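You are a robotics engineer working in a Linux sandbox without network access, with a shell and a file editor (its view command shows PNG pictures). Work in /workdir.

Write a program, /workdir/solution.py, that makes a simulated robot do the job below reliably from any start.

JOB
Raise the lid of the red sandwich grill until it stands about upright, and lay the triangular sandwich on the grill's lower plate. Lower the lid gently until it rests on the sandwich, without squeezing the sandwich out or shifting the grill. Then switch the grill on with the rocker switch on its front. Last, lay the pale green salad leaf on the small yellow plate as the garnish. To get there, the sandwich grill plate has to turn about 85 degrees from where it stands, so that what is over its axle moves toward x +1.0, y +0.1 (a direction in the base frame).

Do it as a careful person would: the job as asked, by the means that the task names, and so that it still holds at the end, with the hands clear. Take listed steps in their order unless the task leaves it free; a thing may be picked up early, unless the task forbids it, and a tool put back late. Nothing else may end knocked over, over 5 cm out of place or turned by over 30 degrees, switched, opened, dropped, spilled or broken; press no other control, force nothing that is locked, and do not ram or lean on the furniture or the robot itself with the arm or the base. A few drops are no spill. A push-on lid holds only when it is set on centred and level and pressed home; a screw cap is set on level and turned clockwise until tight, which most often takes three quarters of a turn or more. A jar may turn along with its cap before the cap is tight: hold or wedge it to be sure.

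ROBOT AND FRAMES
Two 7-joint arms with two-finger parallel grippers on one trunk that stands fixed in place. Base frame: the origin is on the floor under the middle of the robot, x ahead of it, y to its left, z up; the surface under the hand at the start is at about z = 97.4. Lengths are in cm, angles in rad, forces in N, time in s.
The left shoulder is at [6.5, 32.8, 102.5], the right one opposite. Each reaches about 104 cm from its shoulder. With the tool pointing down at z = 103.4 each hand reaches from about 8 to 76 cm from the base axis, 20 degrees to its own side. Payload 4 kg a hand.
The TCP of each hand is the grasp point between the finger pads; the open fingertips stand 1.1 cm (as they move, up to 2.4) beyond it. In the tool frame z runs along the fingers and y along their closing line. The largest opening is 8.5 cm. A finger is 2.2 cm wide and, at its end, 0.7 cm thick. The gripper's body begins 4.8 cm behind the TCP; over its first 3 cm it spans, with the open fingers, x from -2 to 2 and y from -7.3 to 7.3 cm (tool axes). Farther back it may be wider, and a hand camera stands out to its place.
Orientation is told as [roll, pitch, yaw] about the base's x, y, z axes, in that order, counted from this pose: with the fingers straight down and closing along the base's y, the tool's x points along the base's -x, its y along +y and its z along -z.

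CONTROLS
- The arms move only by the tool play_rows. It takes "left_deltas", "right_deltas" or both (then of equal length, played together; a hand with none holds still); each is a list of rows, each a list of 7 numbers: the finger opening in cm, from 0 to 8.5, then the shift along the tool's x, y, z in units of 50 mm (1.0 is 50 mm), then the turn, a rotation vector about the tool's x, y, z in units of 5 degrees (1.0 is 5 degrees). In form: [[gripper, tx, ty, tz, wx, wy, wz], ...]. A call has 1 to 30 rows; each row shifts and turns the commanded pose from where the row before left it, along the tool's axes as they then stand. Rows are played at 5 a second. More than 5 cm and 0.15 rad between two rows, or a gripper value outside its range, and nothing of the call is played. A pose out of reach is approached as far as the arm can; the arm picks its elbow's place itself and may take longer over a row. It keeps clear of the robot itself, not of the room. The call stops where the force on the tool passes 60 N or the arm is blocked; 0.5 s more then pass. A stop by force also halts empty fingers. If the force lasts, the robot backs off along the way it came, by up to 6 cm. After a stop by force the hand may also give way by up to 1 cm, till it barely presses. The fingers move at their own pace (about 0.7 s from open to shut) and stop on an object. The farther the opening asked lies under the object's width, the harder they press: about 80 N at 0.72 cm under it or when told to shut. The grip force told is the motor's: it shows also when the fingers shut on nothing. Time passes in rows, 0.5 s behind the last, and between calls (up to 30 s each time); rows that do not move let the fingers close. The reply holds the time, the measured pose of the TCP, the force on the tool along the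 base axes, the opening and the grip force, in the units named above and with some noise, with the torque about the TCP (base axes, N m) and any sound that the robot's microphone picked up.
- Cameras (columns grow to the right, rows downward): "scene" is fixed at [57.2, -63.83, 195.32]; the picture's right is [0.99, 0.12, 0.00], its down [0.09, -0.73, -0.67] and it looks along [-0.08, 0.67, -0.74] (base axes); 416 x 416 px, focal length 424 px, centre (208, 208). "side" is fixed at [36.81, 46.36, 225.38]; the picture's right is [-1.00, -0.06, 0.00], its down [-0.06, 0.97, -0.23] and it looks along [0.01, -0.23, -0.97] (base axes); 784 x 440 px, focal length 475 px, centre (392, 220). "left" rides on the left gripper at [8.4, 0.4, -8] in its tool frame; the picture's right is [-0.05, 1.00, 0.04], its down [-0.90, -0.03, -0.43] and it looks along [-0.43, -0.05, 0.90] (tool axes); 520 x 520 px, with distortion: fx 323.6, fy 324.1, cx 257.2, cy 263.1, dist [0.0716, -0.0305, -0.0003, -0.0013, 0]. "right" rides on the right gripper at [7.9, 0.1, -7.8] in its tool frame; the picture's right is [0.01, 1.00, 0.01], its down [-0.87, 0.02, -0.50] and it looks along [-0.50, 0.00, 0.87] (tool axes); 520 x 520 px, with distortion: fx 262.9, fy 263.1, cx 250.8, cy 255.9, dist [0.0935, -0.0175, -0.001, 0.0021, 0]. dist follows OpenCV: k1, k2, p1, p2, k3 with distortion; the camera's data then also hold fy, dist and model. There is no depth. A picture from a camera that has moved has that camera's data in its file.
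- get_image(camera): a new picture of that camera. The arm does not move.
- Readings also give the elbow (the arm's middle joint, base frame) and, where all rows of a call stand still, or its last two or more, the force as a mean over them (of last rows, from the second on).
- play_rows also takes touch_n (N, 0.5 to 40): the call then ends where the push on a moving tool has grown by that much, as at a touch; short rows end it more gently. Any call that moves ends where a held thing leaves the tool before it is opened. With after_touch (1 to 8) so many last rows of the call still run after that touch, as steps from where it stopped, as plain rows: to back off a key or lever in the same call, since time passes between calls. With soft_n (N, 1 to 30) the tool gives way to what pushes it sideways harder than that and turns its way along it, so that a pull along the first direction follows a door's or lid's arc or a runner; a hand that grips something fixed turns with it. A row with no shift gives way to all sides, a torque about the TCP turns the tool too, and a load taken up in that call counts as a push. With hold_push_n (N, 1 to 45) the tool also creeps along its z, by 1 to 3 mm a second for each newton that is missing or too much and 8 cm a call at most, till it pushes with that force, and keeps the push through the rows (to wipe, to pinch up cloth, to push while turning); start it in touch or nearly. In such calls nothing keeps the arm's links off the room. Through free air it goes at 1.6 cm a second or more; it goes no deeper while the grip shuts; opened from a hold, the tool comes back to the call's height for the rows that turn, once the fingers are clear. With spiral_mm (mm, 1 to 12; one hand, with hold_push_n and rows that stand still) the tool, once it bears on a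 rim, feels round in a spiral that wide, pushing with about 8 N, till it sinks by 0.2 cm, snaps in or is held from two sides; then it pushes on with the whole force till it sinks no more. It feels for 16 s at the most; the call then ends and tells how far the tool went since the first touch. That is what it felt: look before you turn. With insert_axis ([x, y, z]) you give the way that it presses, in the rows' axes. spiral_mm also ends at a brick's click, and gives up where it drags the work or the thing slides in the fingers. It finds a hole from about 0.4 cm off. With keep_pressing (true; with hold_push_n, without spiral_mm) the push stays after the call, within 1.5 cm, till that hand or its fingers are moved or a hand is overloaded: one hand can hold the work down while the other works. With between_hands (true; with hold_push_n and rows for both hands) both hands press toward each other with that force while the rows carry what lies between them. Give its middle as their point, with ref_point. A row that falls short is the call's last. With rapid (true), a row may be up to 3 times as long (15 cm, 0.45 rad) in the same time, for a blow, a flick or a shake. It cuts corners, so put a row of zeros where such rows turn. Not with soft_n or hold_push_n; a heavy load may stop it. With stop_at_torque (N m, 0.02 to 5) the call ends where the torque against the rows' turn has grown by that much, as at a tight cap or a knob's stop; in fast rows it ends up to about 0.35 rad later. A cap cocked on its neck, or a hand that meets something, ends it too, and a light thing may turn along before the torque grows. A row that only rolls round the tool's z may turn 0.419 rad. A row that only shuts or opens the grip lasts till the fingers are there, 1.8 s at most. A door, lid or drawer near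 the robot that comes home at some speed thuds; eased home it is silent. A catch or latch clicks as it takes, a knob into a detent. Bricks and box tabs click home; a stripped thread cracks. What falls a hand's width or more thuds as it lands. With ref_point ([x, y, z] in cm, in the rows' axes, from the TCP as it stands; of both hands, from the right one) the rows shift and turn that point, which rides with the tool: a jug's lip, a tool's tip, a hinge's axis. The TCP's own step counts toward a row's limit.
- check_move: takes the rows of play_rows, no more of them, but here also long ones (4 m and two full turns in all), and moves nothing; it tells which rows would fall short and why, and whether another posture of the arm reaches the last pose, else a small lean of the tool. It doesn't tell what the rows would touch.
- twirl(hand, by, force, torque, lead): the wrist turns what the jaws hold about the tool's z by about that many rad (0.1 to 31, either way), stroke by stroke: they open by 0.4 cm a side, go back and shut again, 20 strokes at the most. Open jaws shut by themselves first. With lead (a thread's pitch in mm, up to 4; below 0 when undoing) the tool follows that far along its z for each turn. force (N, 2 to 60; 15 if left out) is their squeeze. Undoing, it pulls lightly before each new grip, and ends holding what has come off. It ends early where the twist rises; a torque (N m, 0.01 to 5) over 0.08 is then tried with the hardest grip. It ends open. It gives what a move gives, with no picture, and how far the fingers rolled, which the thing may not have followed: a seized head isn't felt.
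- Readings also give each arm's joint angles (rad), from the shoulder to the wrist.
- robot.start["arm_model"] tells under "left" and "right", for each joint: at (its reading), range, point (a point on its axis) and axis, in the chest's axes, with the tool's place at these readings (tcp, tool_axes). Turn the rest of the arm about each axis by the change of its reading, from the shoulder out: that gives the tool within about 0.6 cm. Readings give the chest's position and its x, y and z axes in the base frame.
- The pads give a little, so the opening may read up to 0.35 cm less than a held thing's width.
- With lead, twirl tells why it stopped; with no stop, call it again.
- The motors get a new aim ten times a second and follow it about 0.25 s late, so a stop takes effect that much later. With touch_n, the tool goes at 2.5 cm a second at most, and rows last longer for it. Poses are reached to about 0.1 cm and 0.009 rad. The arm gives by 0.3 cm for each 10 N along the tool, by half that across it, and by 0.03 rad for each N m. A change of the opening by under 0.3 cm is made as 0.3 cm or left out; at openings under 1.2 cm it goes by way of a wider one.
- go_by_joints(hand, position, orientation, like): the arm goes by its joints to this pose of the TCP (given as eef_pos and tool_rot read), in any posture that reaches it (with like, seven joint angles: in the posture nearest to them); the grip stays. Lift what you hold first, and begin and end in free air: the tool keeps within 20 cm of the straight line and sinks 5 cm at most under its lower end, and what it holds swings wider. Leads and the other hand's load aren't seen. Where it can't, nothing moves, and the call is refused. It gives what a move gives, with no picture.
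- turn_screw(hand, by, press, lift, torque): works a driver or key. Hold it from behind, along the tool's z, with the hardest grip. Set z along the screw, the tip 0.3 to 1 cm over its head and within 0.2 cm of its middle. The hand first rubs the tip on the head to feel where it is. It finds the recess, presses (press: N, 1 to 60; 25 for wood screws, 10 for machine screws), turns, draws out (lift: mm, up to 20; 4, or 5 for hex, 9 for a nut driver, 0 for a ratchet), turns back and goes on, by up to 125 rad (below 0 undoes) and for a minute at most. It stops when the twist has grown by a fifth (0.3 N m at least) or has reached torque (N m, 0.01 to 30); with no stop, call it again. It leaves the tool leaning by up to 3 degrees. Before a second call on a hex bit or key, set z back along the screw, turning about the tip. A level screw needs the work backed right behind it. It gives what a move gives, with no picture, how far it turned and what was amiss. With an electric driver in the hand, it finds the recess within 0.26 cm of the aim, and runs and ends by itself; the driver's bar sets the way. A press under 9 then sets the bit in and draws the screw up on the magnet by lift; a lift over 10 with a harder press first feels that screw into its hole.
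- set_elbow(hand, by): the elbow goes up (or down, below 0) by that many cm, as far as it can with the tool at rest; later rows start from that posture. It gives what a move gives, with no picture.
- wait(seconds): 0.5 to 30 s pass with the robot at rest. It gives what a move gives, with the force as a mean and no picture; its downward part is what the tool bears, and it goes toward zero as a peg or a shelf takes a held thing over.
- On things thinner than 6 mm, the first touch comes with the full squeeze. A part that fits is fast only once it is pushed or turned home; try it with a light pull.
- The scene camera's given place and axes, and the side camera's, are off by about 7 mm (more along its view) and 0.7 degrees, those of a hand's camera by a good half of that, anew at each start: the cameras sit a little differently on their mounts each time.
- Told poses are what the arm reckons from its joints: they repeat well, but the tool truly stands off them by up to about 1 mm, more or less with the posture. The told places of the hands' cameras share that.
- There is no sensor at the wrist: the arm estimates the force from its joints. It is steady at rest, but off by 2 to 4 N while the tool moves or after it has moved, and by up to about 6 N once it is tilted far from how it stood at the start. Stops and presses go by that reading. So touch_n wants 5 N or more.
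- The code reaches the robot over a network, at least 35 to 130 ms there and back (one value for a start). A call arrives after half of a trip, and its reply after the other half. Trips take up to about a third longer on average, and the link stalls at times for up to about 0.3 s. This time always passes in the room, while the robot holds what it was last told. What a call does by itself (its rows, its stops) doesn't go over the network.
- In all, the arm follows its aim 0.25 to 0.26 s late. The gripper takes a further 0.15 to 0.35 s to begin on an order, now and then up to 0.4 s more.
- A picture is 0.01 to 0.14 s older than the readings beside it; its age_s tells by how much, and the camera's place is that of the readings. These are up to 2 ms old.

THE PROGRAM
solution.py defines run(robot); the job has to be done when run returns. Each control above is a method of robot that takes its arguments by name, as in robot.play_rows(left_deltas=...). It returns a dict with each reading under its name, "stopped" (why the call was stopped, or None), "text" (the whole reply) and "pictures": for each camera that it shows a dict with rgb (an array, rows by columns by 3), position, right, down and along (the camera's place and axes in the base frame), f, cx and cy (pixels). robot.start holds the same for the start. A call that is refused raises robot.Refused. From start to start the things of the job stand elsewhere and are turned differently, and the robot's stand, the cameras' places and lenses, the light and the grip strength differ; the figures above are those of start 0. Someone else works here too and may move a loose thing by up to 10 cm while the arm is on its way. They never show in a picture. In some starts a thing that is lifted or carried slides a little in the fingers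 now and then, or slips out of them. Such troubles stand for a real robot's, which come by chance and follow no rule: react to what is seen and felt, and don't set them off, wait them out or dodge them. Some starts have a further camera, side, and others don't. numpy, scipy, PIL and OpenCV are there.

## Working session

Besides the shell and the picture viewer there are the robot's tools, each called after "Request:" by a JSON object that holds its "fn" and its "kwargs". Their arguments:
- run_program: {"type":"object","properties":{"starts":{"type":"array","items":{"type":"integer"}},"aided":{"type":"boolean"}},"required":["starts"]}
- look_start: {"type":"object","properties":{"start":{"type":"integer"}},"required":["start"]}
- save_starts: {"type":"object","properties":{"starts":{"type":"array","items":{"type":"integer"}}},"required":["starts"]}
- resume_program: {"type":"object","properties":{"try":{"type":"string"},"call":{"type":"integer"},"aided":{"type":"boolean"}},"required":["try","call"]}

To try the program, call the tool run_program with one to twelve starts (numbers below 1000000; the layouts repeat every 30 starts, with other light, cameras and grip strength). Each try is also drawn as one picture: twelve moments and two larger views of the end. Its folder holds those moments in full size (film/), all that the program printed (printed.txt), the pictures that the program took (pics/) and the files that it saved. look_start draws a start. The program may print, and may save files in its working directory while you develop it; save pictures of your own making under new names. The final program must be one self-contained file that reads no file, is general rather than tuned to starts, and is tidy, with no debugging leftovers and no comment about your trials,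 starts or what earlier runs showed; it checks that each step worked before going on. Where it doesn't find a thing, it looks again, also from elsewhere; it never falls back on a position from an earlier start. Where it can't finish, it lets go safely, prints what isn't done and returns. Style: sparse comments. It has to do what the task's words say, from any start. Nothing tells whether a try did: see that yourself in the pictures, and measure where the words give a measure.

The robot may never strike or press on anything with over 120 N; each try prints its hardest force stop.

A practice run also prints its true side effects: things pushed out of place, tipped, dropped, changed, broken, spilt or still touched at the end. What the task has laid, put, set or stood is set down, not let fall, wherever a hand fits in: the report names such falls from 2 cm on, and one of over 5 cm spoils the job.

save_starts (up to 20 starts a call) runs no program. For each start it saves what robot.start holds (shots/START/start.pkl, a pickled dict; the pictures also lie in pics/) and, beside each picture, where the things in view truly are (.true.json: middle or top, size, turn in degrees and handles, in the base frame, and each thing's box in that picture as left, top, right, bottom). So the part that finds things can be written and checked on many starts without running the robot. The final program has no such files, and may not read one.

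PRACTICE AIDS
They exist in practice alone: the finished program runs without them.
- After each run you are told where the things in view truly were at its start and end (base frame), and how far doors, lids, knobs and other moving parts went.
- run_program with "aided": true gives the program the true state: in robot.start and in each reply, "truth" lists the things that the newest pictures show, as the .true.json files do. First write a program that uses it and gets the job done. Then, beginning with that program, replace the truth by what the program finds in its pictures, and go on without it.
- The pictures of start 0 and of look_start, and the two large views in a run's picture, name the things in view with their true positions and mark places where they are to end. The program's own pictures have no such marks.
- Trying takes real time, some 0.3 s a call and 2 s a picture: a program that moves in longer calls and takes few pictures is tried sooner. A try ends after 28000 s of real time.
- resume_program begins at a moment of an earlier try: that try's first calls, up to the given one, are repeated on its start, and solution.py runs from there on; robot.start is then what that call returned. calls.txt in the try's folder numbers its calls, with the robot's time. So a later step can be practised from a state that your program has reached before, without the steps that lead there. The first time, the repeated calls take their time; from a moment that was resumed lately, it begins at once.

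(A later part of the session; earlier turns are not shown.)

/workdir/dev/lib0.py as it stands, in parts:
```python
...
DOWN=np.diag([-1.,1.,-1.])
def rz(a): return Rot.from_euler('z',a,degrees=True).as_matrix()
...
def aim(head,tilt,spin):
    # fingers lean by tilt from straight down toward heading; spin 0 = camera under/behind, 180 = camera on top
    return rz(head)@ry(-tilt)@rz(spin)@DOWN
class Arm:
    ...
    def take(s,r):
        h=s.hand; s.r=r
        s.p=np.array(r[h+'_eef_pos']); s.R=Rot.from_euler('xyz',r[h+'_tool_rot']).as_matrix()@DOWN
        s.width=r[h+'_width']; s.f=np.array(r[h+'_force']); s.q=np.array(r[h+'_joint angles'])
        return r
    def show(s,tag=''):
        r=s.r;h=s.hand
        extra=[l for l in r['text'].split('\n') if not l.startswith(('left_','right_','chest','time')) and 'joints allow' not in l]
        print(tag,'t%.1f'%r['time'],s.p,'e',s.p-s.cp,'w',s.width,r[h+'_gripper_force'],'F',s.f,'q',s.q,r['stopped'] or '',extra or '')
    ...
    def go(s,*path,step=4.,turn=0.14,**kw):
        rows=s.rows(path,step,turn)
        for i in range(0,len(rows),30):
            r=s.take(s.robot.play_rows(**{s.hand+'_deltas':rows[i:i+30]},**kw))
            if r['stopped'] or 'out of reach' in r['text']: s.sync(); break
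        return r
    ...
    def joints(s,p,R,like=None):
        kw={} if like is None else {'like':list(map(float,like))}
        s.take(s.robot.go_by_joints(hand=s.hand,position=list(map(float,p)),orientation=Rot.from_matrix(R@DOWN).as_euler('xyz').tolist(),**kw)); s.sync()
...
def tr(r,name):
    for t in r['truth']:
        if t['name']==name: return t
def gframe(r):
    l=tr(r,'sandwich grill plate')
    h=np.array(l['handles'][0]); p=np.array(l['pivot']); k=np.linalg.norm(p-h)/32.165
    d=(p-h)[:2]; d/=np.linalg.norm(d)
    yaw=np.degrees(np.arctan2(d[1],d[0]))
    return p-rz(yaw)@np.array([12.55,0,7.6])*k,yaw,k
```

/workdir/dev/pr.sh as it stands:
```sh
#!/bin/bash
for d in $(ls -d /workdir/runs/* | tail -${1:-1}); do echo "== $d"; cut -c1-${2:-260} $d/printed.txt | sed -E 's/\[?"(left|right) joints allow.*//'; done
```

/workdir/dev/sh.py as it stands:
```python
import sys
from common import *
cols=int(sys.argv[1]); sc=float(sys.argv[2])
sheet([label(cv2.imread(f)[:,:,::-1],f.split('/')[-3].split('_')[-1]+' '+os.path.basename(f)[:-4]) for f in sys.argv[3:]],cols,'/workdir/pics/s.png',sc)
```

```bash
cd /workdir; dev/pr.sh 2 220; python3 dev/sh.py 7 0.46 $(for d in $(ls -d runs/* | tail -2); do ls $PWD/$d/pics/*.png | grep -v 000_ | tail -7; done)
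```

```text
== /workdir/runs/007_start0
canon t5.4 [ 45.01  24.99 122.03] e [0. 0. 0.] w 8.51 0.1 F [-0.5  0.2 -0.9] q [ 1.02 -0.06  0.7   1.4   0.14  1.46  1.26]  
0.1 w 7.64 gf 0.3 F [-0.6 -0.3  0.8] e [-0.12 -0.03 -0.02] ([38.0, 51.6, 99.8], None, None, None, None) []
0.45 w 7.28 gf 2.0 F [-0.9 -0.6  1.9] e [-0.12 -0.04  0.02] ([38.0, 51.6, 99.8], None, None, None, None) []
0.8 w 6.92 gf 3.6 F [-1.4 -0.6  3.5] e [-0.11 -0.04  0.02] ([38.0, 51.6, 99.8], None, None, None, None) []
1.15 w 6.55 gf 5.1 F [-1.7 -1.4  3.8] e [-0.1  -0.02  0.09] ([38.0, 51.7, 99.8], None, None, None, None) []
1.5 w 6.16 gf 7.0 F [-1.6 -1.5  4.4] e [-0.09 -0.04  0.14] ([38.0, 51.7, 99.8], None, None, None, None) []
1.85 w 5.88 gf 8.3 F [-2.2 -1.8  5.4] e [-0.07 -0.06  0.14] ([38.0, 51.7, 99.8], None, None, None, None) []
2.2 w 5.49 gf 10.1 F [-0.7 -1.5  5.2] e [-0.07 -0.03  0.15] ([38.0, 51.8, 99.8], None, None, None, None) []
2.6 w 5.12 gf 11.3 F [-0.7 -1.5  5.4] e [-0.04 -0.05  0.18] ([38.0, 51.8, 99.8], None, None, None, None) []
lift w 5.12 gf 9.4 F [-1.3 -0.5 -1.4] e [-0.09  0.03 -0.06] ([37.9, 51.9, 101.0], None, None, None, None) []
after w 8.51 gf 0.1 F [ 0.1  0.  -1. ] e [-0.07  0.01 -0.04] ([38.0, 51.8, 99.8], None, None, None, None) []
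canon t39.1 [ 42.02 -20.01 121.96] e [0. 0. 0.] w 8.51 0.0 F [ 0.3  1.4 -1.4] q [ 0.38  0.06  0.04  1.25 -0.01  1.65  0.01]  
0 w 4.73 gf 0.1 F [ 0.6 -0.6 -0.9] e [-0.01  0.01  0.01] ([43.3, 7.8, 98.2], -134.0, 0, [4.7, 12.5, 1.7], None) []
0.35 w 4.4 gf 4.4 F [-0.3  0.2  1.8] e [0.06 0.04 0.33] ([43.3, 7.9, 98.3], -134.0, 0, [4.7, 12.5, 1.7], None) []
0.7 w 3.89 gf 1.3 F [2.2 2.3 0.2] e [ 0.02 -0.02  0.05] ([43.4, 7.9, 98.5], -135.0, 0, [4.7, 12.5, 1.7], None) ['stopped in row 1 (right hand): the held thing left the tool; the commanded pose is now the measured one']
1.05 w 3.64 gf 1.8 F [2.6 2.4 0.1] e [0.04 0.   0.1 ] ([43.4, 7.9, 98.5], -135.0, 0, [4.7, 12.5, 1.7], None) []
1.4 w 3.39 gf 11.3 F [2.2 1.7 0.5] e [0.03 0.   0.08] ([43.3, 7.8, 98.5], -135.0, 0, [4.7, 12.5, 1.7], None) []
1.75 w 3.16 gf 19.9 F [ 0.7 -0.2  8.5] e [0.03 0.04 0.53] ([43.3, 7.8, 98.6], -134.0, 0, [4.7, 12.5, 1.7], None) []
2.1 w 2.8 gf 14.0 F [-1.2  0.1 16.9] e [0.05 0.02 1.08] ([43.3, 7.9, 98.6], -133.0, 0, [4.7, 12.5, 1.7], None) []
up w 2.04 gf 0.0 F [ 0.4  0.7 -0.7] e [0. 0. 0.] ([43.1, 7.6, 98.5], -131.0, 14, [4.7, 12.5, 1.7], None) ['stopped in row 4 (right hand): the held thing left the tool; the commanded pose is now the measured one']
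put w 2.6 gf 0.1 F [ 1.4  0.3 -0.5] e [0.   0.02 0.02] ([43.3, 7.8, 98.2], -132.0, 0, [4.7, 12.5, 1.7], None) []
put w 2.6 gf 0.1 F [ 1.9  0.3 -1. ] e [0.05 0.04 0.03] ([43.3, 7.8, 98.2], -132.0, 0, [4.7, 12.5, 1.7], None) []
open w 6.52 gf 0.1 F [ 1.8  0.2 -1. ] e [0.04 0.04 0.04] ([43.3, 7.8, 98.2], -132.0, 0, [4.7, 12.5, 1.7], None) []
sw t65.5 [ 53.84   7.37 100.01] e [-0.44  0.21  0.56] w 0.0 62.5 F [-5.1 -2.3 13.3] q [ 1.01  0.58  0.04  2.13  2.38  0.93 -2.85]  
-0.5 w 0.0 gf 62.3 F [-9.  -2.6 22.4] e [-0.36  0.22  0.69] ([58.9, 8.3, 100.4], None, None, None, -7.0) []
-0.4 w 0.0 gf 62.5 F [-10.1  -3.4  22. ] e [-0.42  0.21  0.65] ([58.9, 8.3, 100.4], None, None, None, -7.0) []
-0.3 w 0.0 gf 62.2 F [-10.6  -3.3  21.9] e [-0.42  0.18  0.65] ([58.9, 8.3, 100.4], None, None, None, -7.0) []
-0.2 w 0.0 gf 62.2 F [-10.   -2.1  21.8] e [-0.29  0.17  0.66] ([58.9, 8.3, 100.4], None, None, None, -7.0) []
-0.1 w 0.0 gf 62.4 F [-10.7  -2.9  23.4] e [-0.36  0.18  0.64] ([58.9, 8.3, 100.4], None, None, None, -7.0) []
-0.0 w 0.0 gf 62.6 F [-9.4 -1.9 21.3] e [-0.33  0.18  0.71] ([58.9, 8.3, 100.4], None, None, None, -7.0) []
0.1 w 0.0 gf 62.6 F [-9.2 -1.3 20. ] e [-0.31  0.16  0.71] ([58.9, 8.3, 100.4], None, None, None, -7.0) []
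0.2 w 0.0 gf 62.2 F [-9.8 -1.7 20.5] e [-0.34  0.16  0.7 ] ([58.9, 8.3, 100.4], None, None, None, -7.0) []
0.3 w 0.0 gf 62.4 F [-10.8  -2.1  20.6] e [-0.41  0.15  0.7 ] ([58.9, 8.3, 100.4], None, None, None, -7.0) []
0.4 w 0.0 gf 62.5 F [-12.5  -2.8  20.7] e [-0.5   0.16  0.7 ] ([58.9, 8.3, 100.4], None, None, None, -7.0) []
0.5 w 0.0 gf 62.0 F [-14.8  -4.   21.3] e [-0.59  0.15  0.7 ] ([58.9, 8.3, 100.4], None, None, None, -7.0) []
0.6 w 0.0 gf 62.1 F [-14.8  -4.   21.1] e [-0.69  0.14  0.7 ] ([58.9, 8.3, 100.4], None, None, None, -7.0) []
                                                                                                                                                                                                                            
== /workdir/runs/007_start2
canon t5.3 [ 45.04  24.98 122.01] e [0. 0. 0.] w 8.52 0.1 F [-0.1 -0.2  1.5] q [ 1.09 -0.07  0.76  1.41  0.16  1.45  1.25]  
0.1 w 6.88 gf 3.3 F [4.5 0.4 8.8] e [0.38 0.09 0.37] ([44.0, 39.7, 88.7], None, None, None, None) []
0.45 w 6.56 gf 3.5 F [3.5 0.1 6.2] e [0.34 0.08 0.22] ([43.4, 39.7, 88.7], None, None, None, None) []
0.8 w 6.12 gf 4.2 F [2.8 0.5 6.8] e [0.36 0.07 0.24] ([43.3, 39.6, 88.7], None, None, None, None) []
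1.15 w 5.8 gf 4.9 F [2.9 0.1 6.6] e [0.29 0.06 0.28] ([43.2, 39.6, 88.8], None, None, None, None) []
lift w 5.72 gf 0.6 F [-1.2  0.6  2.6] e [ 0.07 -0.02  0.04] ([43.0, 39.5, 88.7], None, None, None, None) []
after w 8.52 gf 0.1 F [-0.1 -0.4  0.7] e [-0.07 -0.04 -0.12] ([42.0, 39.5, 88.8], None, None, None, None) []
canon t44.1 [ 41.97 -20.03 121.96] e [0. 0. 0.] w 8.52 0.1 F [-1.1 -0.6  0.2] q [ 0.38  0.06  0.04  1.25 -0.01  1.66  0.01]  
0 w 4.32 gf 0.3 F [-0.4 -1.3 -0.9] e [-0.12 -0.04 -0.05] ([43.5, 6.0, 87.3], 96.0, 0, [4.3, 11.5, 1.5], None) []
0.35 w 4.0 gf 4.6 F [-0.8 -0.4  3. ] e [-0.07  0.03  0.24] ([43.5, 6.1, 87.5], 96.0, 0, [4.3, 11.5, 1.5], None) []
0.7 w 3.6 gf 0.9 F [-1.1 -0.5 -0.2] e [-0.06 -0.03  0.05] ([43.5, 6.0, 87.6], 96.0, 1, [4.3, 11.5, 1.5], None) ['stopped in row 1 (right hand): the held thing left the tool; the commanded pose is now the measured one']
1.05 w 3.28 gf 1.3 F [-1.  -0.2  0.1] e [-0.06 -0.03  0.08] ([43.5, 6.1, 87.6], 96.0, 0, [4.3, 11.5, 1.5], None) []
up w 3.28 gf 1.2 F [ 0.2  1.  -0.4] e [-0.1  -0.03  0.05] ([43.5, 6.1, 92.6], 96.0, 1, [4.3, 11.5, 1.5], None) []
put w 3.28 gf 0.8 F [ 0.  -0.3  0.7] e [-0.03 -0.05  0.07] ([43.0, -18.6, 89.1], 96.0, 1, [4.3, 11.5, 1.5], None) []
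put w 3.28 gf 0.8 F [ 0.8 -0.7  1.5] e [ 0.02 -0.02  0.15] ([43.1, -18.6, 88.8], 96.0, 1, [4.3, 11.5, 1.5], None) []
open w 6.48 gf 0.1 F [ 0.7 -0.7  1.5] e [ 0.02 -0.02  0.15] ([42.4, -18.8, 88.1], 95.0, 2, [4.3, 11.5, 1.5], None) []
sw t70.2 [52.29 -5.65 89.29] e [-0.83  0.35  0.81] w 0.0 74.6 F [-11.5   1.3  21.7] q [ 0.43  0.99 -0.6   2.41  2.5   1.67 -2.83]  
-0.5 w 0.0 gf 74.3 F [-19.7   1.3  33.3] e [-0.41  0.16  1.05] ([57.8, -5.5, 89.3], None, None, None, -7.0) []
-0.4 w 0.0 gf 74.8 F [-20.8   0.6  34.1] e [-0.48  0.14  1.05] ([57.8, -5.5, 89.3], None, None, None, -7.0) []
-0.3 w 0.0 gf 74.7 F [-20.6   0.6  33.2] e [-0.46  0.13  1.05] ([57.8, -5.5, 89.3], None, None, None, -7.0) []
-0.2 w 0.0 gf 74.8 F [-21.4   0.1  34.6] e [-0.52  0.13  1.05] ([57.8, -5.5, 89.3], None, None, None, -7.0) []
-0.1 w 0.0 gf 74.4 F [-21.    0.1  34.3] e [-0.48  0.13  1.05] ([57.8, -5.5, 89.3], None, None, None, -7.0) []
-0.0 w 0.0 gf 74.8 F [-21.4   0.2  34.5] e [-0.57  0.12  1.04] ([57.8, -5.5, 89.3], None, None, None, -7.0) []
0.1 w 0.0 gf 74.5 F [-20.7  -0.3  34.6] e [-0.54  0.12  1.06] ([57.8, -5.5, 89.3], None, None, None, -7.0) []
0.2 w 0.0 gf 74.7 F [-20.5  -0.2  34.5] e [-0.49  0.11  1.08] ([57.8, -5.5, 89.3], None, None, None, -7.0) []
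0.3 w 0.0 gf 74.3 F [-21.   -0.5  34.8] e [-0.56  0.11  1.08] ([57.8, -5.5, 89.3], None, None, None, -7.0) []
0.4 w 0.0 gf 74.8 F [-20.2  -0.1  35. ] e [-0.51  0.08  1.07] ([57.8, -5.5, 89.3], None, None, None, -7.0) []
0.5 w 0.0 gf 74.6 F [-22.   -1.   35.3] e [-0.52  0.1   1.04] ([57.8, -5.5, 89.3], None, None, None, -7.0) []
0.6 w 0.0 gf 75.1 F [-22.9  -0.9  36. ] e [-0.6   0.1   1.03] ([57.8, -5.5, 89.3], None, None, None, -7.0) []
                                                                                                                                                                                                                            
```

View /workdir/pics/s.png

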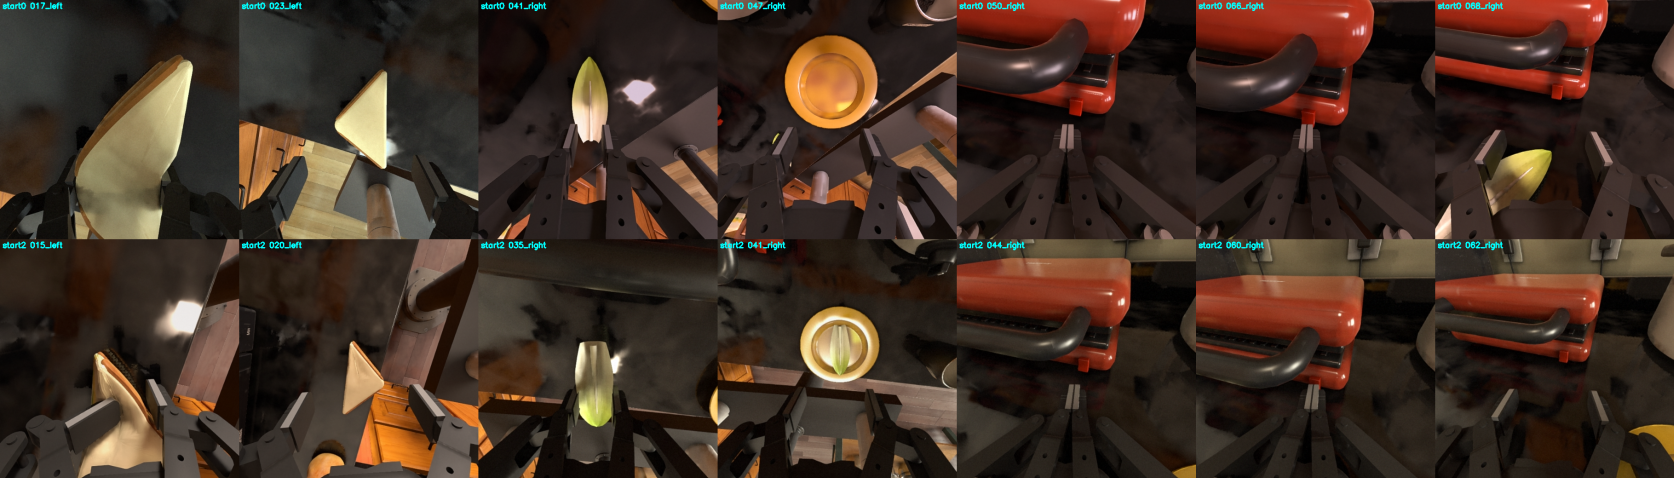

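```bash
cd /workdir; cat >> dev/lib0.py <<'E'
def unit(v): v=np.array(v,float); return v/np.linalg.norm(v)
def between(a,b):
    c=np.cross(a,b); return Rot.from_rotvec(c/max(np.linalg.norm(c),1e-9)*np.arctan2(np.linalg.norm(c),a@b)).as_matrix()
def lookpose(A,eye,target,twist):
    st=A.robot.start; p=st['pictures'][A.hand]; R0=Rot.from_euler('xyz',st[A.hand+'_tool_rot']).as_matrix()@DOWN
    m=(p['position']-st[A.hand+'_eef_pos'])@R0; a=p['along']@R0
    R=rz(twist)@DOWN; R=between(R@a,unit(np.array(target)-eye))@R
    return np.array(eye)-R@m,R
E
cat dev/lib0.py > solution.py; cat >> solution.py <<'E'
def run(robot):
    L=Arm(robot,'left'); Q=Arm(robot,'right')
    o,yaw,k=gframe(robot.start); G=rz(yaw); g=lambda *a:o+k*G@np.array(a,float)
    log=[]
    def look(A,eye,t,tw,tag):
        p=lookpose(A,eye,t,tw); A.go(p,p)
        if A.r['stopped'] or 'out of' in A.r['text']: A.show(tag)
        r=robot.get_image(camera=A.hand)
        log.append((tag,r['pictures'][A.hand],r['truth'],A.p,A.R,A.f,A.q))
    L.go((L.p+[0,0,8],L.R))
    L.joints([43,25,122],aim(0,30,150),[0,0,0,1.6,0,1.2,0]); L.show('canon')
    look(L,[44,14,136],[61,12,97],180,'g')
    look(L,[42,28,130],[62,15,97],255,'g')
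    L.go(lookpose(L,[44,14,136],[61,12,97],170))
    look(L,[42,-4,130],[62,9,97],85,'g')
    look(L,g(-42,-10,27),g(-8,-3,4),85,'g')
    look(L,g(-38,-2,36),g(-28,3,0),120,'survey')
    look(L,g(-36,27,38),g(-30,27,0),180,'survey')
    s=tr(robot.start,'sandwich'); c=np.array(s['centre'])
    look(L,c+G@[-9,-7,22],c,100,'s')
    look(L,c+G@[-5,0,24],c,180,'s')
    look(L,c+G@[-9,6,22],c,260,'s')
    L.go((g(-32,22,25),aim(0,20,180)))
    Q.take(L.r); Q.go((Q.p+[0,0,8],Q.R)); Q.joints([42,-25,122],aim(10,25,180),[0,0,0,1.6,0,1.2,0]); Q.show('canon')
    look(Q,g(-36,-32,36),g(-30,-32,0),190,'rs')
    look(Q,g(-36,-12,36),g(-30,-7,0),190,'rs')
    c=np.array(tr(robot.start,'endive leaf')['centre'])
    look(Q,c+G@[-7,-6,24],c,140,'l')
    look(Q,c+G@[-5,0,25],c,250,'l')
    if k>0.999 and k<1.002:
        L.go((g(-30,8,22),aim(yaw,0,180)))
        look(Q,g(-30,-22,36),g(-30,8,32),90,'hand'); log.append((L.p,L.R))
        L.go((g(-30,8,22),aim(yaw,0,90)))
        look(Q,g(-30,-22,36),g(-30,8,32),90,'hand'); log.append((L.p,L.R))
    pickle.dump(log,open('log.pkl','wb'))
    print(' '*1600)
E
```

```text
(no output)
```

Request:
{"fn": "run_program", "kwargs": {"starts": [0,1,3,5,8,10,22,29], "aided": true}}

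```text
start 0: the program ran to its end; ended at 71 s after 38 calls; force stops 0; side effects: none; picture: runs/008_start0/film.png
truly, at the start (base frame, cm): sandwich grill plate middle [69.9, 21.1, 107.4], turned to -0.0 degrees (shut 0.0, open 100.0); sandwich middle [37.3, 52.9, 99.8], turned 25.0 degrees; sandwich grill switch middle [58.9, 8.3, 100.4], turned to -7.0 degrees (shut -7.0, open 7.0); endive leaf middle [43.3, 7.8, 98.2], turned -133.0 degrees; used plate middle [47.8, -14.9, 98.5], turned -123.0 degrees; rice cup middle [50.2, -32.4, 102.0], turned -136.0 degrees; toaster oven temperature dial middle [56.3, 54.0, 118.0], turned to 0.0 degrees (shut 0.0, open 270.0); toaster oven timer dial middle [56.3, 54.0, 107.4], turned to 0.0 degrees (shut 0.0, open 270.0); rice cooker heat dial middle [61.8, -20.4, 103.0], turned to 210.0 degrees (shut 210.0, open 0.0); can cupboard drawer middle [52.8, 37.2, 82.0], slid to 0.0 (shut 0.0, open 43.6); popping corn cup middle [68.8, -43.3, 102.0], turned -52.0 degrees; sandwich grill middle [72.4, 21.3, 101.0], turned -85.0 degrees; rice cooker lid middle [75.7, -19.2, 120.4], turned -85.0 degrees; rice cooker middle [75.7, -19.2, 107.6], turned -85.0 degrees
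truly, at the end (base frame, cm): sandwich grill plate middle [69.9, 21.1, 107.4], turned to -0.0 degrees (shut 0.0, open 100.0); sandwich middle [37.3, 52.9, 99.8], turned 25.0 degrees; endive leaf middle [43.3, 7.8, 98.2], turned -133.0 degrees; used plate middle [47.8, -14.9, 98.5], turned -123.0 degrees; toaster oven temperature dial middle [56.3, 54.0, 118.0], turned to 0.0 degrees (shut 0.0, open 270.0); toaster oven timer dial middle [56.3, 54.0, 107.4], turned to 0.0 degrees (shut 0.0, open 270.0); sandwich grill middle [72.4, 21.3, 101.0], turned -85.0 degrees; can cupboard drawer middle [52.8, 37.2, 82.0], slid to 0.0 (shut 0.0, open 43.6); rice cooker lid middle [75.7, -19.2, 120.4], turned -85.0 degrees
truly, parts that move: sandwich grill plate turns from 0 (shut) to 100 (open) degrees: -0 at the start, -0 to -0 on the way, -0 at the end; sandwich grill switch turns from -7 (shut) to 7 (open) degrees: -7 at the start, -7 to -7 on the way, -7 at the end; toaster oven temperature dial turns from 0 (shut) to 270 (open) degrees: 0 at the start, 0 to 0 on the way, 0 at the end; toaster oven timer dial turns from 0 (shut) to 270 (open) degrees: 0 at the start, 0 to 0 on the way, 0 at the end; rice cooker heat dial turns from 210 (shut) to 0 (open) degrees: 210 at the start, 210 to 210 on the way, 210 at the end; can cupboard drawer slides from 0 (shut) to 436 (open) mm: 0 at the start, 0 to 0 on the way, 0 at the end; toaster oven door turns from 0 (shut) to 88 (open) degrees: -0 at the start, -0 to -0 on the way, -0 at the end
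canon t8.4 [ 43.07  25.   122.  ] e [0. 0. 0.] w 8.51 0.1 F [-0.9  1.7  0.1] q [ 0.17 -0.19 -0.13  1.6   0.13  1.24  0.21]  
canon t49.4 [ 42.01 -24.96 121.99] e [0. 0. 0.] w 8.51 0.1 F [ 1.4 -0.9  0.4] q [ 0.14 -0.17 -0.07  1.54  0.01  1.33 -0.04]

start 1: the program ran to its end; ended at 63 s after 32 calls; force stops 0; side effects: none; picture: runs/008_start1/film.png
truly, at the start (base frame, cm): sandwich grill plate middle [63.6, 11.9, 104.5], turned to -0.0 degrees (shut 0.0, open 100.0); sandwich middle [38.9, 21.6, 97.1], turned -18.0 degrees; sandwich grill switch middle [51.5, 0.7, 97.7], turned to -7.0 degrees (shut -7.0, open 7.0); endive leaf middle [44.0, 8.2, 95.5], turned 55.0 degrees; used plate middle [37.9, -14.9, 95.8], turned -125.0 degrees; rice cup middle [32.2, -36.7, 99.2], turned -68.0 degrees; rice cooker heat dial middle [51.4, -27.5, 100.2], turned to 210.0 degrees (shut 210.0, open 0.0); toaster oven temperature dial middle [53.8, 45.4, 114.9], turned to 0.0 degrees (shut 0.0, open 270.0); toaster oven timer dial middle [53.8, 45.4, 104.5], turned to 0.0 degrees (shut 0.0, open 270.0); rice cooker lid middle [65.0, -27.8, 117.2], turned -91.0 degrees; rice cooker middle [65.0, -27.8, 104.7], turned -91.0 degrees; popping corn cup middle [54.5, -56.0, 99.2], turned -45.0 degrees; can cupboard drawer middle [48.7, 29.5, 79.6], slid to 0.0 (shut 0.0, open 42.6); bread roll middle [41.8, 66.3, 97.2]; sandwich grill middle [66.1, 11.9, 98.3], turned -91.0 degrees; toaster oven door middle [55.8, 68.4, 109.7], turned to -0.0 degrees (shut 0.0, open 88.0)
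truly, at the end (base frame, cm): sandwich grill plate middle [63.6, 11.9, 104.5], turned to -0.0 degrees (shut 0.0, open 100.0); sandwich middle [38.9, 21.6, 97.1], turned -18.0 degrees; sandwich grill switch middle [51.5, 0.7, 97.7], turned to -7.0 degrees (shut -7.0, open 7.0); endive leaf middle [44.0, 8.2, 95.5], turned 55.0 degrees; used plate middle [37.9, -14.9, 95.8], turned -125.0 degrees; toaster oven temperature dial middle [53.8, 45.4, 114.9], turned to 0.0 degrees (shut 0.0, open 270.0); toaster oven timer dial middle [53.8, 45.4, 104.5], turned to 0.0 degrees (shut 0.0, open 270.0); sandwich grill middle [66.1, 11.9, 98.3], turned -91.0 degrees; rice cooker heat dial middle [51.4, -27.5, 100.2], turned to 210.0 degrees (shut 210.0, open 0.0); can cupboard drawer middle [48.7, 29.5, 79.6], slid to 0.0 (shut 0.0, open 42.6); bread roll middle [41.8, 66.3, 97.2]; toaster oven door middle [55.8, 68.4, 109.7], turned to -0.0 degrees (shut 0.0, open 88.0); rice cooker lid middle [65.0, -27.8, 117.2], turned -91.0 degrees; rice cooker middle [65.0, -27.8, 104.7], turned -91.0 degrees; rice cup middle [32.2, -36.7, 99.2], turned -68.0 degrees
truly, parts that move: sandwich grill plate turns from 0 (shut) to 100 (open) degrees: -0 at the start, -0 to -0 on the way, -0 at the end; sandwich grill switch turns from -7 (shut) to 7 (open) degrees: -7 at the start, -7 to -7 on the way, -7 at the end; rice cooker heat dial turns from 210 (shut) to 0 (open) degrees: 210 at the start, 210 to 210 on the way, 210 at the end; toaster oven temperature dial turns from 0 (shut) to 270 (open) degrees: 0 at the start, 0 to 0 on the way, 0 at the end; toaster oven timer dial turns from 0 (shut) to 270 (open) degrees: 0 at the start, 0 to 0 on the way, 0 at the end; can cupboard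 drawer slides from 0 (shut) to 426 (open) mm: 0 at the start, 0 to 0 on the way, 0 at the end; toaster oven door turns from 0 (shut) to 88 (open) degrees: -0 at the start, -0 to -0 on the way, -0 at the end
canon t10.1 [ 43.01  25.04 121.98] e [0. 0. 0.] w 8.51 0.0 F [-0.9  1.1 -2.1] q [ 0.13 -0.19 -0.15  1.6   0.12  1.23  0.22]  
canon t49.5 [ 42.02 -24.97 121.97] e [0. 0. 0.] w 8.51 0.0 F [ 1.7 -1.2  0.9] q [ 0.04 -0.17 -0.15  1.54 -0.01  1.33 -0.02]

start 3: the program ran to its end; ended at 62 s after 32 calls; force stops 0; side effects: none; picture: runs/008_start3/film.png
truly, at the start (base frame, cm): sandwich grill plate middle [60.8, 19.5, 95.2], turned to -0.0 degrees (shut 0.0, open 100.0); sandwich middle [33.0, 13.1, 88.5], turned -109.0 degrees; sandwich grill switch middle [51.0, 8.1, 89.0], turned to -7.0 degrees (shut -7.0, open 7.0); endive leaf middle [36.4, 2.4, 87.0], turned -81.0 degrees; used plate middle [39.8, -14.1, 87.4], turned -98.0 degrees; toaster oven temperature dial middle [48.5, 48.6, 104.6], turned to 0.0 degrees (shut 0.0, open 270.0); rice cup middle [43.9, -35.4, 90.4], turned -63.0 degrees; toaster oven timer dial middle [48.5, 48.6, 95.2], turned to 0.0 degrees (shut 0.0, open 270.0); rice cooker heat dial middle [53.8, -17.3, 91.3], turned to 210.0 degrees (shut 210.0, open 0.0); popping corn cup middle [58.8, -41.0, 90.4], turned -142.0 degrees; rice cooker lid middle [66.1, -16.1, 106.7], turned -85.0 degrees; sandwich grill middle [63.0, 19.7, 89.6], turned -85.0 degrees; rice cooker middle [66.1, -16.1, 95.4], turned -85.0 degrees; popcorn bowl middle [60.1, -55.7, 90.3], turned -116.0 degrees; toaster oven door middle [47.9, 69.5, 100.0], turned to -0.0 degrees (shut 0.0, open 88.0); can cupboard drawer middle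 [45.6, 33.8, 72.7], slid to 0.0 (shut 0.0, open 38.6)
truly, at the end (base frame, cm): sandwich grill plate middle [60.8, 19.5, 95.2], turned to -0.0 degrees (shut 0.0, open 100.0); sandwich middle [33.0, 13.1, 88.5], turned -109.0 degrees; sandwich grill switch middle [51.0, 8.1, 89.0], turned to -7.0 degrees (shut -7.0, open 7.0); endive leaf middle [36.4, 2.4, 87.0], turned -81.0 degrees; used plate middle [39.8, -14.1, 87.4], turned -98.0 degrees; toaster oven temperature dial middle [48.5, 48.6, 104.6], turned to 0.0 degrees (shut 0.0, open 270.0); toaster oven timer dial middle [48.5, 48.6, 95.2], turned to 0.0 degrees (shut 0.0, open 270.0); rice cooker heat dial middle [53.8, -17.3, 91.3], turned to 210.0 degrees (shut 210.0, open 0.0); rice cooker lid middle [66.1, -16.1, 106.7], turned -85.0 degrees; rice cup middle [43.9, -35.4, 90.4], turned -63.0 degrees; rice cooker middle [66.1, -16.1, 95.4], turned -85.0 degrees; toaster oven door middle [47.9, 69.5, 100.0], turned to -0.0 degrees (shut 0.0, open 88.0); can cupboard drawer middle [45.6, 33.8, 72.7], slid to 0.0 (shut 0.0, open 38.6); sandwich grill middle [63.0, 19.7, 89.6], turned -85.0 degrees; bread roll middle [37.9, 75.0, 88.6]
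truly, parts that move: sandwich grill plate turns from 0 (shut) to 100 (open) degrees: -0 at the start, -0 to -0 on the way, -0 at the end; sandwich grill switch turns from -7 (shut) to 7 (open) degrees: -7 at the start, -7 to -7 on the way, -7 at the end; toaster oven temperature dial turns from 0 (shut) to 270 (open) degrees: 0 at the start, 0 to 0 on the way, 0 at the end; toaster oven timer dial turns from 0 (shut) to 270 (open) degrees: 0 at the start, 0 to 0 on the way, 0 at the end; rice cooker heat dial turns from 210 (shut) to 0 (open) degrees: 210 at the start, 210 to 210 on the way, 210 at the end; toaster oven door turns from 0 (shut) to 88 (open) degrees: -0 at the start, -0 to -0 on the way, -0 at the end; can cupboard drawer slides from 0 (shut) to 386 (open) mm: 0 at the start, 0 to 0 on the way, 0 at the end; popper switch turns from 0 (shut) to 50 (open) degrees: -0 at the start, -0 to -0 on the way, -0 at the end
canon t8.6 [ 43.05  24.99 121.97] e [0. 0. 0.] w 8.51 0.0 F [-2.5  1.1  1. ] q [ 0.18 -0.19 -0.13  1.6   0.14  1.24  0.2 ]  
canon t51.2 [ 42.01 -24.98 121.97] e [0. 0. 0.] w 8.51 0.0 F [-1.1  0.7 -1.8] q [ 0.14 -0.17 -0.07  1.55  0.01  1.32 -0.04]

start 5: the program ran to its end; ended at 61 s after 32 calls; force stops 0; side effects: none; picture: runs/008_start5/film.png
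truly, at the start (base frame, cm): sandwich grill plate middle [65.2, 7.4, 94.1], turned to -0.0 degrees (shut 0.0, open 100.0); sandwich middle [42.8, 42.3, 87.5], turned 141.0 degrees; sandwich grill switch middle [54.0, -2.4, 88.0], turned to -7.0 degrees (shut -7.0, open 7.0); endive leaf middle [44.3, -0.2, 86.0], turned 64.0 degrees; used plate middle [41.1, -19.6, 86.3], turned 65.0 degrees; rice cooker lid middle [65.3, -28.3, 105.6], turned -93.0 degrees; toaster oven temperature dial middle [57.3, 37.7, 103.4], turned to 0.0 degrees (shut 0.0, open 270.0); rice cooker heat dial middle [53.1, -27.6, 90.3], turned to 210.0 degrees (shut 210.0, open 0.0); rice cooker middle [65.3, -28.3, 94.3], turned -93.0 degrees; popping corn cup middle [49.7, -46.3, 89.4], turned -99.0 degrees; toaster oven timer dial middle [57.3, 37.7, 94.2], turned to 0.0 degrees (shut 0.0, open 270.0); rice cup middle [37.6, -43.8, 89.4], turned -152.0 degrees; toaster oven door middle [59.6, 58.2, 98.8], turned to -0.0 degrees (shut 0.0, open 88.0); bread roll middle [43.6, 60.0, 87.6]; rice cooker plug middle [88.6, -40.7, 102.7], turned -93.0 degrees; popcorn bowl middle [50.5, -66.3, 89.3], turned -60.0 degrees
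truly, at the end (base frame, cm): sandwich grill plate middle [65.2, 7.4, 94.1], turned to -0.0 degrees (shut 0.0, open 100.0); sandwich middle [42.8, 42.3, 87.5], turned 141.0 degrees; sandwich grill switch middle [54.0, -2.4, 88.0], turned to -7.0 degrees (shut -7.0, open 7.0); endive leaf middle [44.3, -0.2, 86.0], turned 64.0 degrees; used plate middle [41.1, -19.6, 86.3], turned 65.0 degrees; toaster oven temperature dial middle [57.3, 37.7, 103.4], turned to 0.0 degrees (shut 0.0, open 270.0); toaster oven timer dial middle [57.3, 37.7, 94.2], turned to 0.0 degrees (shut 0.0, open 270.0); rice cooker heat dial middle [53.1, -27.6, 90.3], turned to 210.0 degrees (shut 210.0, open 0.0); sandwich grill middle [67.3, 7.3, 88.6], turned -93.0 degrees; rice cooker lid middle [65.3, -28.3, 105.6], turned -93.0 degrees; rice cooker middle [65.3, -28.3, 94.3], turned -93.0 degrees; toaster oven door middle [59.6, 58.2, 98.8], turned to -0.0 degrees (shut 0.0, open 88.0); bread roll middle [43.6, 60.0, 87.6]; can cupboard drawer middle [52.3, 23.5, 71.8], slid to 0.0 (shut 0.0, open 38.2); rice cup middle [37.6, -43.8, 89.4], turned -152.0 degrees
truly, parts that move: sandwich grill plate turns from 0 (shut) to 100 (open) degrees: -0 at the start, -0 to -0 on the way, -0 at the end; sandwich grill switch turns from -7 (shut) to 7 (open) degrees: -7 at the start, -7 to -7 on the way, -7 at the end; toaster oven temperature dial turns from 0 (shut) to 270 (open) degrees: 0 at the start, 0 to 0 on the way, 0 at the end; rice cooker heat dial turns from 210 (shut) to 0 (open) degrees: 210 at the start, 210 to 210 on the way, 210 at the end; toaster oven timer dial turns from 0 (shut) to 270 (open) degrees: 0 at the start, 0 to 0 on the way, 0 at the end; toaster oven door turns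 from 0 (shut) to 88 (open) degrees: -0 at the start, -0 to -0 on the way, -0 at the end; can cupboard drawer slides from 0 (shut) to 382 (open) mm: 0 at the start, 0 to 0 on the way, 0 at the end
canon t8.5 [ 43.04  24.98 121.99] e [0. 0. 0.] w 8.53 0.2 F [ 1.1 -0.1 -0.6] q [ 0.12 -0.19 -0.17  1.6   0.12  1.23  0.22]  
canon t48.7 [ 42.01 -25.   121.98] e [0. 0. 0.] w 8.53 0.0 F [-1.6 -1.3  1.4] q [ 0.11 -0.17 -0.09  1.54 -0.    1.33 -0.04]

start 8: the program ran to its end; ended at 62 s after 32 calls; force stops 0; side effects: none; picture: runs/008_start8/film.png
truly, at the start (base frame, cm): sandwich grill plate middle [69.9, 18.1, 96.8], turned to -0.0 degrees (shut 0.0, open 100.0); sandwich middle [47.8, 37.3, 90.0], turned 86.0 degrees; sandwich grill switch middle [59.6, 6.9, 90.5], turned to -7.0 degrees (shut -7.0, open 7.0); endive leaf middle [52.5, 6.3, 88.5], turned -102.0 degrees; used plate middle [47.5, -16.9, 88.8], turned -6.0 degrees; toaster oven temperature dial middle [58.5, 48.2, 106.3], turned to 0.0 degrees (shut 0.0, open 270.0); rice cup middle [53.9, -31.0, 91.9], turned -53.0 degrees; toaster oven timer dial middle [58.5, 48.2, 96.8], turned to 0.0 degrees (shut 0.0, open 270.0); popping corn cup middle [60.1, -38.4, 91.9], turned -101.0 degrees; rice cooker heat dial middle [61.5, -19.0, 92.8], turned to 210.0 degrees (shut 210.0, open 0.0); rice cooker lid middle [74.0, -18.3, 108.5], turned -87.0 degrees; can cupboard drawer middle [54.9, 33.2, 73.8], slid to 0.0 (shut 0.0, open 39.3); toaster oven door middle [58.6, 69.5, 101.6], turned to -0.0 degrees (shut 0.0, open 88.0); sandwich grill middle [72.1, 18.3, 91.0], turned -87.0 degrees; rice cooker middle [74.0, -18.3, 97.0], turned -87.0 degrees
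truly, at the end (base frame, cm): sandwich grill plate middle [69.9, 18.1, 96.8], turned to -0.0 degrees (shut 0.0, open 100.0); sandwich middle [47.8, 37.3, 90.0], turned 86.0 degrees; sandwich grill switch middle [59.6, 6.9, 90.5], turned to -7.0 degrees (shut -7.0, open 7.0); endive leaf middle [52.5, 6.3, 88.5], turned -102.0 degrees; used plate middle [47.5, -16.9, 88.8], turned -6.0 degrees; toaster oven temperature dial middle [58.5, 48.2, 106.3], turned to 0.0 degrees (shut 0.0, open 270.0); toaster oven timer dial middle [58.5, 48.2, 96.8], turned to 0.0 degrees (shut 0.0, open 270.0); rice cooker heat dial middle [61.5, -19.0, 92.8], turned to 210.0 degrees (shut 210.0, open 0.0); sandwich grill middle [72.1, 18.3, 91.0], turned -87.0 degrees; rice cooker lid middle [74.0, -18.3, 108.5], turned -87.0 degrees; rice cooker middle [74.0, -18.3, 97.0], turned -87.0 degrees; rice cup middle [53.9, -31.0, 91.9], turned -53.0 degrees; toaster oven door middle [58.6, 69.5, 101.6], turned to -0.0 degrees (shut 0.0, open 88.0); can cupboard drawer middle [54.9, 33.2, 73.8], slid to 0.0 (shut 0.0, open 39.3); popping corn cup middle [60.1, -38.4, 91.9], turned -101.0 degrees
truly, parts that move: sandwich grill plate turns from 0 (shut) to 100 (open) degrees: -0 at the start, -0 to -0 on the way, -0 at the end; sandwich grill switch turns from -7 (shut) to 7 (open) degrees: -7 at the start, -7 to -7 on the way, -7 at the end; toaster oven temperature dial turns from 0 (shut) to 270 (open) degrees: 0 at the start, 0 to 0 on the way, 0 at the end; toaster oven timer dial turns from 0 (shut) to 270 (open) degrees: 0 at the start, 0 to 0 on the way, 0 at the end; rice cooker heat dial turns from 210 (shut) to 0 (open) degrees: 210 at the start, 210 to 210 on the way, 210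 at the end; can cupboard drawer slides from 0 (shut) to 393 (open) mm: 0 at the start, 0 to 0 on the way, 0 at the end; toaster oven door turns from 0 (shut) to 88 (open) degrees: -0 at the start, -0 to -0 on the way, -0 at the end
canon t10.2 [ 43.05  25.03 122.01] e [0. 0. 0.] w 8.51 0.0 F [-0.9 -0.3  0.5] q [ 0.13 -0.19 -0.16  1.6   0.12  1.23  0.22]  
canon t51.3 [ 41.97 -24.95 122.05] e [0. 0. 0.] w 8.51 0.1 F [-0.3 -2.1  2.2] q [ 0.14 -0.17 -0.08  1.54  0.01  1.33 -0.04]

start 10: the program ran to its end; ended at 62 s after 32 calls; force stops 0; side effects: none; picture: runs/008_start10/film.png
truly, at the start (base frame, cm): sandwich grill plate middle [67.9, 7.8, 93.6], turned to -0.0 degrees (shut 0.0, open 100.0); sandwich middle [52.9, 34.7, 87.0], turned -123.0 degrees; sandwich grill switch middle [57.5, -2.7, 87.5], turned to -7.0 degrees (shut -7.0, open 7.0); endive leaf middle [43.1, 0.5, 85.5], turned -149.0 degrees; used plate middle [42.9, -18.6, 85.8], turned 55.0 degrees; toaster oven temperature dial middle [58.1, 37.4, 102.9], turned to 0.0 degrees (shut 0.0, open 270.0); rice cup middle [42.3, -38.3, 88.9], turned -130.0 degrees; toaster oven timer dial middle [58.1, 37.4, 93.7], turned to 0.0 degrees (shut 0.0, open 270.0); rice cooker heat dial middle [58.2, -27.9, 89.8], turned to 210.0 degrees (shut 210.0, open 0.0); rice cooker lid middle [70.4, -27.7, 105.0], turned -89.0 degrees; toaster oven door middle [59.1, 58.0, 98.3], turned to -0.0 degrees (shut 0.0, open 88.0); popping corn cup middle [63.8, -46.8, 88.9], turned -140.0 degrees; rice cooker middle [70.4, -27.7, 93.8], turned -89.0 degrees; bread roll middle [47.4, 66.8, 87.1]
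truly, at the end (base frame, cm): sandwich grill plate middle [67.9, 7.8, 93.6], turned to -0.0 degrees (shut 0.0, open 100.0); sandwich middle [52.9, 34.7, 87.0], turned -123.0 degrees; sandwich grill switch middle [57.5, -2.7, 87.5], turned to -7.0 degrees (shut -7.0, open 7.0); endive leaf middle [43.1, 0.5, 85.5], turned -149.0 degrees; used plate middle [42.9, -18.6, 85.8], turned 55.0 degrees; toaster oven temperature dial middle [58.1, 37.4, 102.9], turned to 0.0 degrees (shut 0.0, open 270.0); toaster oven timer dial middle [58.1, 37.4, 93.7], turned to 0.0 degrees (shut 0.0, open 270.0); rice cooker heat dial middle [58.2, -27.9, 89.8], turned to 210.0 degrees (shut 210.0, open 0.0); sandwich grill middle [70.1, 7.8, 88.1], turned -89.0 degrees; toaster oven door middle [59.1, 58.0, 98.3], turned to -0.0 degrees (shut 0.0, open 88.0); rice cup middle [42.3, -38.3, 88.9], turned -130.0 degrees; can cupboard drawer middle [54.1, 23.0, 71.4], slid to 0.0 (shut 0.0, open 38.1); rice cooker lid middle [70.4, -27.7, 105.0], turned -89.0 degrees; rice cooker middle [70.4, -27.7, 93.8], turned -89.0 degrees
truly, parts that move: sandwich grill plate turns from 0 (shut) to 100 (open) degrees: -0 at the start, -0 to -0 on the way, -0 at the end; sandwich grill switch turns from -7 (shut) to 7 (open) degrees: -7 at the start, -7 to -7 on the way, -7 at the end; toaster oven temperature dial turns from 0 (shut) to 270 (open) degrees: 0 at the start, 0 to 0 on the way, 0 at the end; toaster oven timer dial turns from 0 (shut) to 270 (open) degrees: 0 at the start, 0 to 0 on the way, 0 at the end; rice cooker heat dial turns from 210 (shut) to 0 (open) degrees: 210 at the start, 210 to 210 on the way, 210 at the end; toaster oven door turns from 0 (shut) to 88 (open) degrees: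 -0 at the start, -0 to -0 on the way, -0 at the end; can cupboard drawer slides from 0 (shut) to 381 (open) mm: 0 at the start, 0 to 0 on the way, 0 at the end
canon t8.2 [ 42.97  25.02 121.99] e [0. 0. 0.] w 8.52 0.1 F [ 0.9  1.7 -0.2] q [ 0.18 -0.19 -0.13  1.6   0.13  1.23  0.21]  
canon t49.0 [ 41.98 -25.02 122.01] e [0. 0. 0.] w 8.52 0.0 F [-0.1 -1.   1.2] q [ 0.12 -0.16 -0.08  1.54 -0.    1.33 -0.03]

start 22: the program ran to its end; ended at 62 s after 32 calls; force stops 0; side effects: none; picture: runs/008_start22/film.png
truly, at the start (base frame, cm): sandwich grill plate middle [61.3, 14.7, 98.5], turned to -0.0 degrees (shut 0.0, open 100.0); sandwich middle [31.5, 44.5, 91.7], turned 82.0 degrees; sandwich grill switch middle [50.3, 3.9, 92.2], turned to -7.0 degrees (shut -7.0, open 7.0); endive leaf middle [33.7, 10.3, 90.1], turned -111.0 degrees; used plate middle [37.4, -12.4, 90.4], turned -16.0 degrees; toaster oven temperature dial middle [51.3, 45.6, 108.2], turned to 0.0 degrees (shut 0.0, open 270.0); rice cup middle [36.0, -31.5, 93.6], turned -123.0 degrees; toaster oven timer dial middle [51.3, 45.6, 98.6], turned to 0.0 degrees (shut 0.0, open 270.0); popping corn cup middle [48.1, -40.8, 93.6], turned -79.0 degrees; rice cooker heat dial middle [50.8, -22.4, 94.6], turned to 210.0 degrees (shut 210.0, open 0.0); rice cooker lid middle [63.5, -22.3, 110.4], turned -90.0 degrees; rice cooker middle [63.5, -22.3, 98.7], turned -90.0 degrees; sandwich grill middle [63.6, 14.7, 92.8], turned -90.0 degrees; toaster oven door middle [52.6, 67.1, 103.5], turned to -0.0 degrees (shut 0.0, open 88.0); bread roll middle [35.7, 65.9, 91.8]; can cupboard drawer middle [47.0, 30.7, 75.4], slid to 0.0 (shut 0.0, open 39.7)
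truly, at the end (base frame, cm): sandwich grill plate middle [61.3, 14.7, 98.5], turned to -0.0 degrees (shut 0.0, open 100.0); sandwich middle [31.5, 44.5, 91.7], turned 82.0 degrees; sandwich grill switch middle [50.3, 3.9, 92.2], turned to -7.0 degrees (shut -7.0, open 7.0); endive leaf middle [28.6, 16.8, 90.1], turned 14.0 degrees; used plate middle [37.4, -12.4, 90.4], turned -16.0 degrees; toaster oven temperature dial middle [51.3, 45.6, 108.2], turned to 0.0 degrees (shut 0.0, open 270.0); toaster oven timer dial middle [51.3, 45.6, 98.6], turned to 0.0 degrees (shut 0.0, open 270.0); sandwich grill middle [63.6, 14.7, 92.8], turned -90.0 degrees; rice cooker heat dial middle [50.8, -22.4, 94.6], turned to 210.0 degrees (shut 210.0, open 0.0); bread roll middle [35.7, 65.9, 91.8]; toaster oven door middle [52.6, 67.1, 103.5], turned to -0.0 degrees (shut 0.0, open 88.0); can cupboard drawer middle [47.0, 30.7, 75.4], slid to 0.0 (shut 0.0, open 39.7); rice cup middle [36.0, -31.5, 93.6], turned -123.0 degrees; rice cooker lid middle [63.5, -22.3, 110.4], turned -90.0 degrees
truly, parts that move: sandwich grill plate turns from 0 (shut) to 100 (open) degrees: -0 at the start, -0 to -0 on the way, -0 at the end; sandwich grill switch turns from -7 (shut) to 7 (open) degrees: -7 at the start, -7 to -7 on the way, -7 at the end; toaster oven temperature dial turns from 0 (shut) to 270 (open) degrees: 0 at the start, 0 to 0 on the way, 0 at the end; toaster oven timer dial turns from 0 (shut) to 270 (open) degrees: 0 at the start, 0 to 0 on the way, 0 at the end; rice cooker heat dial turns from 210 (shut) to 0 (open) degrees: 210 at the start, 210 to 210 on the way, 210 at the end; toaster oven door turns from 0 (shut) to 88 (open) degrees: -0 at the start, -0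 to -0 on the way, -0 at the end; can cupboard drawer slides from 0 (shut) to 397 (open) mm: 0 at the start, 0 to 0 on the way, 0 at the end
canon t9.9 [ 43.05  24.98 122.01] e [0. 0. 0.] w 8.53 0.1 F [-1.   0.6  1.9] q [ 0.12 -0.19 -0.17  1.6   0.12  1.23  0.22]  
canon t49.9 [ 42.02 -24.97 122.  ] e [0. 0. 0.] w 8.53 0.1 F [-0.8  0.7  0.3] q [ 0.06 -0.16 -0.14  1.54 -0.01  1.33 -0.03]

start 29: the program ran to its end; ended at 58 s after 32 calls; force stops 0; side effects: none; picture: runs/008_start29/film.png
truly, at the start (base frame, cm): sandwich grill plate middle [72.0, 5.9, 109.7], turned to -0.0 degrees (shut 0.0, open 100.0); sandwich middle [47.0, 32.6, 102.1], turned -26.0 degrees; endive leaf middle [46.6, 3.2, 100.4], turned 38.0 degrees; used plate middle [42.3, -21.6, 100.8], turned 34.0 degrees; rice cup middle [44.4, -39.9, 104.3], turned -108.0 degrees; rice cooker heat dial middle [56.9, -34.1, 105.3], turned to 210.0 degrees (shut 210.0, open 0.0); toaster oven timer dial middle [63.9, 41.0, 109.8], turned to 0.0 degrees (shut 0.0, open 270.0); toaster oven temperature dial middle [63.9, 41.0, 120.5], turned to 0.0 degrees (shut 0.0, open 270.0); popping corn cup middle [56.5, -56.7, 104.3], turned -87.0 degrees; rice cooker middle [71.0, -35.2, 110.0], turned -94.0 degrees; rice cooker lid middle [71.0, -35.2, 122.9], turned -94.0 degrees; can cupboard drawer middle [57.7, 24.9, 84.1], slid to 0.0 (shut 0.0, open 44.1); toaster oven door middle [67.3, 64.6, 115.2], turned to -0.0 degrees (shut 0.0, open 88.0); bread roll middle [50.1, 74.0, 102.2]
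truly, at the end (base frame, cm): sandwich grill plate middle [72.0, 5.9, 109.7], turned to -0.0 degrees (shut 0.0, open 100.0); sandwich middle [47.0, 32.6, 102.1], turned -26.0 degrees; endive leaf middle [46.6, 3.2, 100.4], turned 38.0 degrees; used plate middle [42.3, -21.6, 100.8], turned 34.0 degrees; toaster oven temperature dial middle [63.9, 41.0, 120.5], turned to 0.0 degrees (shut 0.0, open 270.0); toaster oven timer dial middle [63.9, 41.0, 109.8], turned to 0.0 degrees (shut 0.0, open 270.0); sandwich grill middle [74.5, 5.7, 103.3], turned -94.0 degrees; rice cooker heat dial middle [56.9, -34.1, 105.3], turned to 210.0 degrees (shut 210.0, open 0.0); rice cup middle [44.4, -39.9, 104.3], turned -108.0 degrees; can cupboard drawer middle [57.7, 24.9, 84.1], slid to 0.0 (shut 0.0, open 44.1); toaster oven door middle [67.3, 64.6, 115.2], turned to -0.0 degrees (shut 0.0, open 88.0)
truly, parts that move: sandwich grill plate turns from 0 (shut) to 100 (open) degrees: -0 at the start, -0 to -0 on the way, -0 at the end; rice cooker heat dial turns from 210 (shut) to 0 (open) degrees: 210 at the start, 210 to 210 on the way, 210 at the end; toaster oven timer dial turns from 0 (shut) to 270 (open) degrees: 0 at the start, 0 to 0 on the way, 0 at the end; toaster oven temperature dial turns from 0 (shut) to 270 (open) degrees: 0 at the start, 0 to 0 on the way, 0 at the end; can cupboard drawer slides from 0 (shut) to 441 (open) mm: 0 at the start, 0 to 0 on the way, 0 at the end; toaster oven door turns from 0 (shut) to 88 (open) degrees: -0 at the start, -0 to -0 on the way, -0 at the end; sandwich grill switch turns from -7 (shut) to 7 (open) degrees: -7 at the start, -7 to -7 on the way, -7 at the end
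canon t8.4 [ 42.99  25.02 122.  ] e [0. 0. 0.] w 8.5 0.0 F [-0.6 -1.5  0.5] q [ 0.17 -0.19 -0.13  1.6   0.13  1.23  0.21]  
canon t47.4 [ 41.95 -25.01 122.03] e [0. 0. 0.] w 8.5 0.0 F [-0.9  0.5  0.8] q [ 0.11 -0.17 -0.1   1.54  0.    1.33 -0.04]
```

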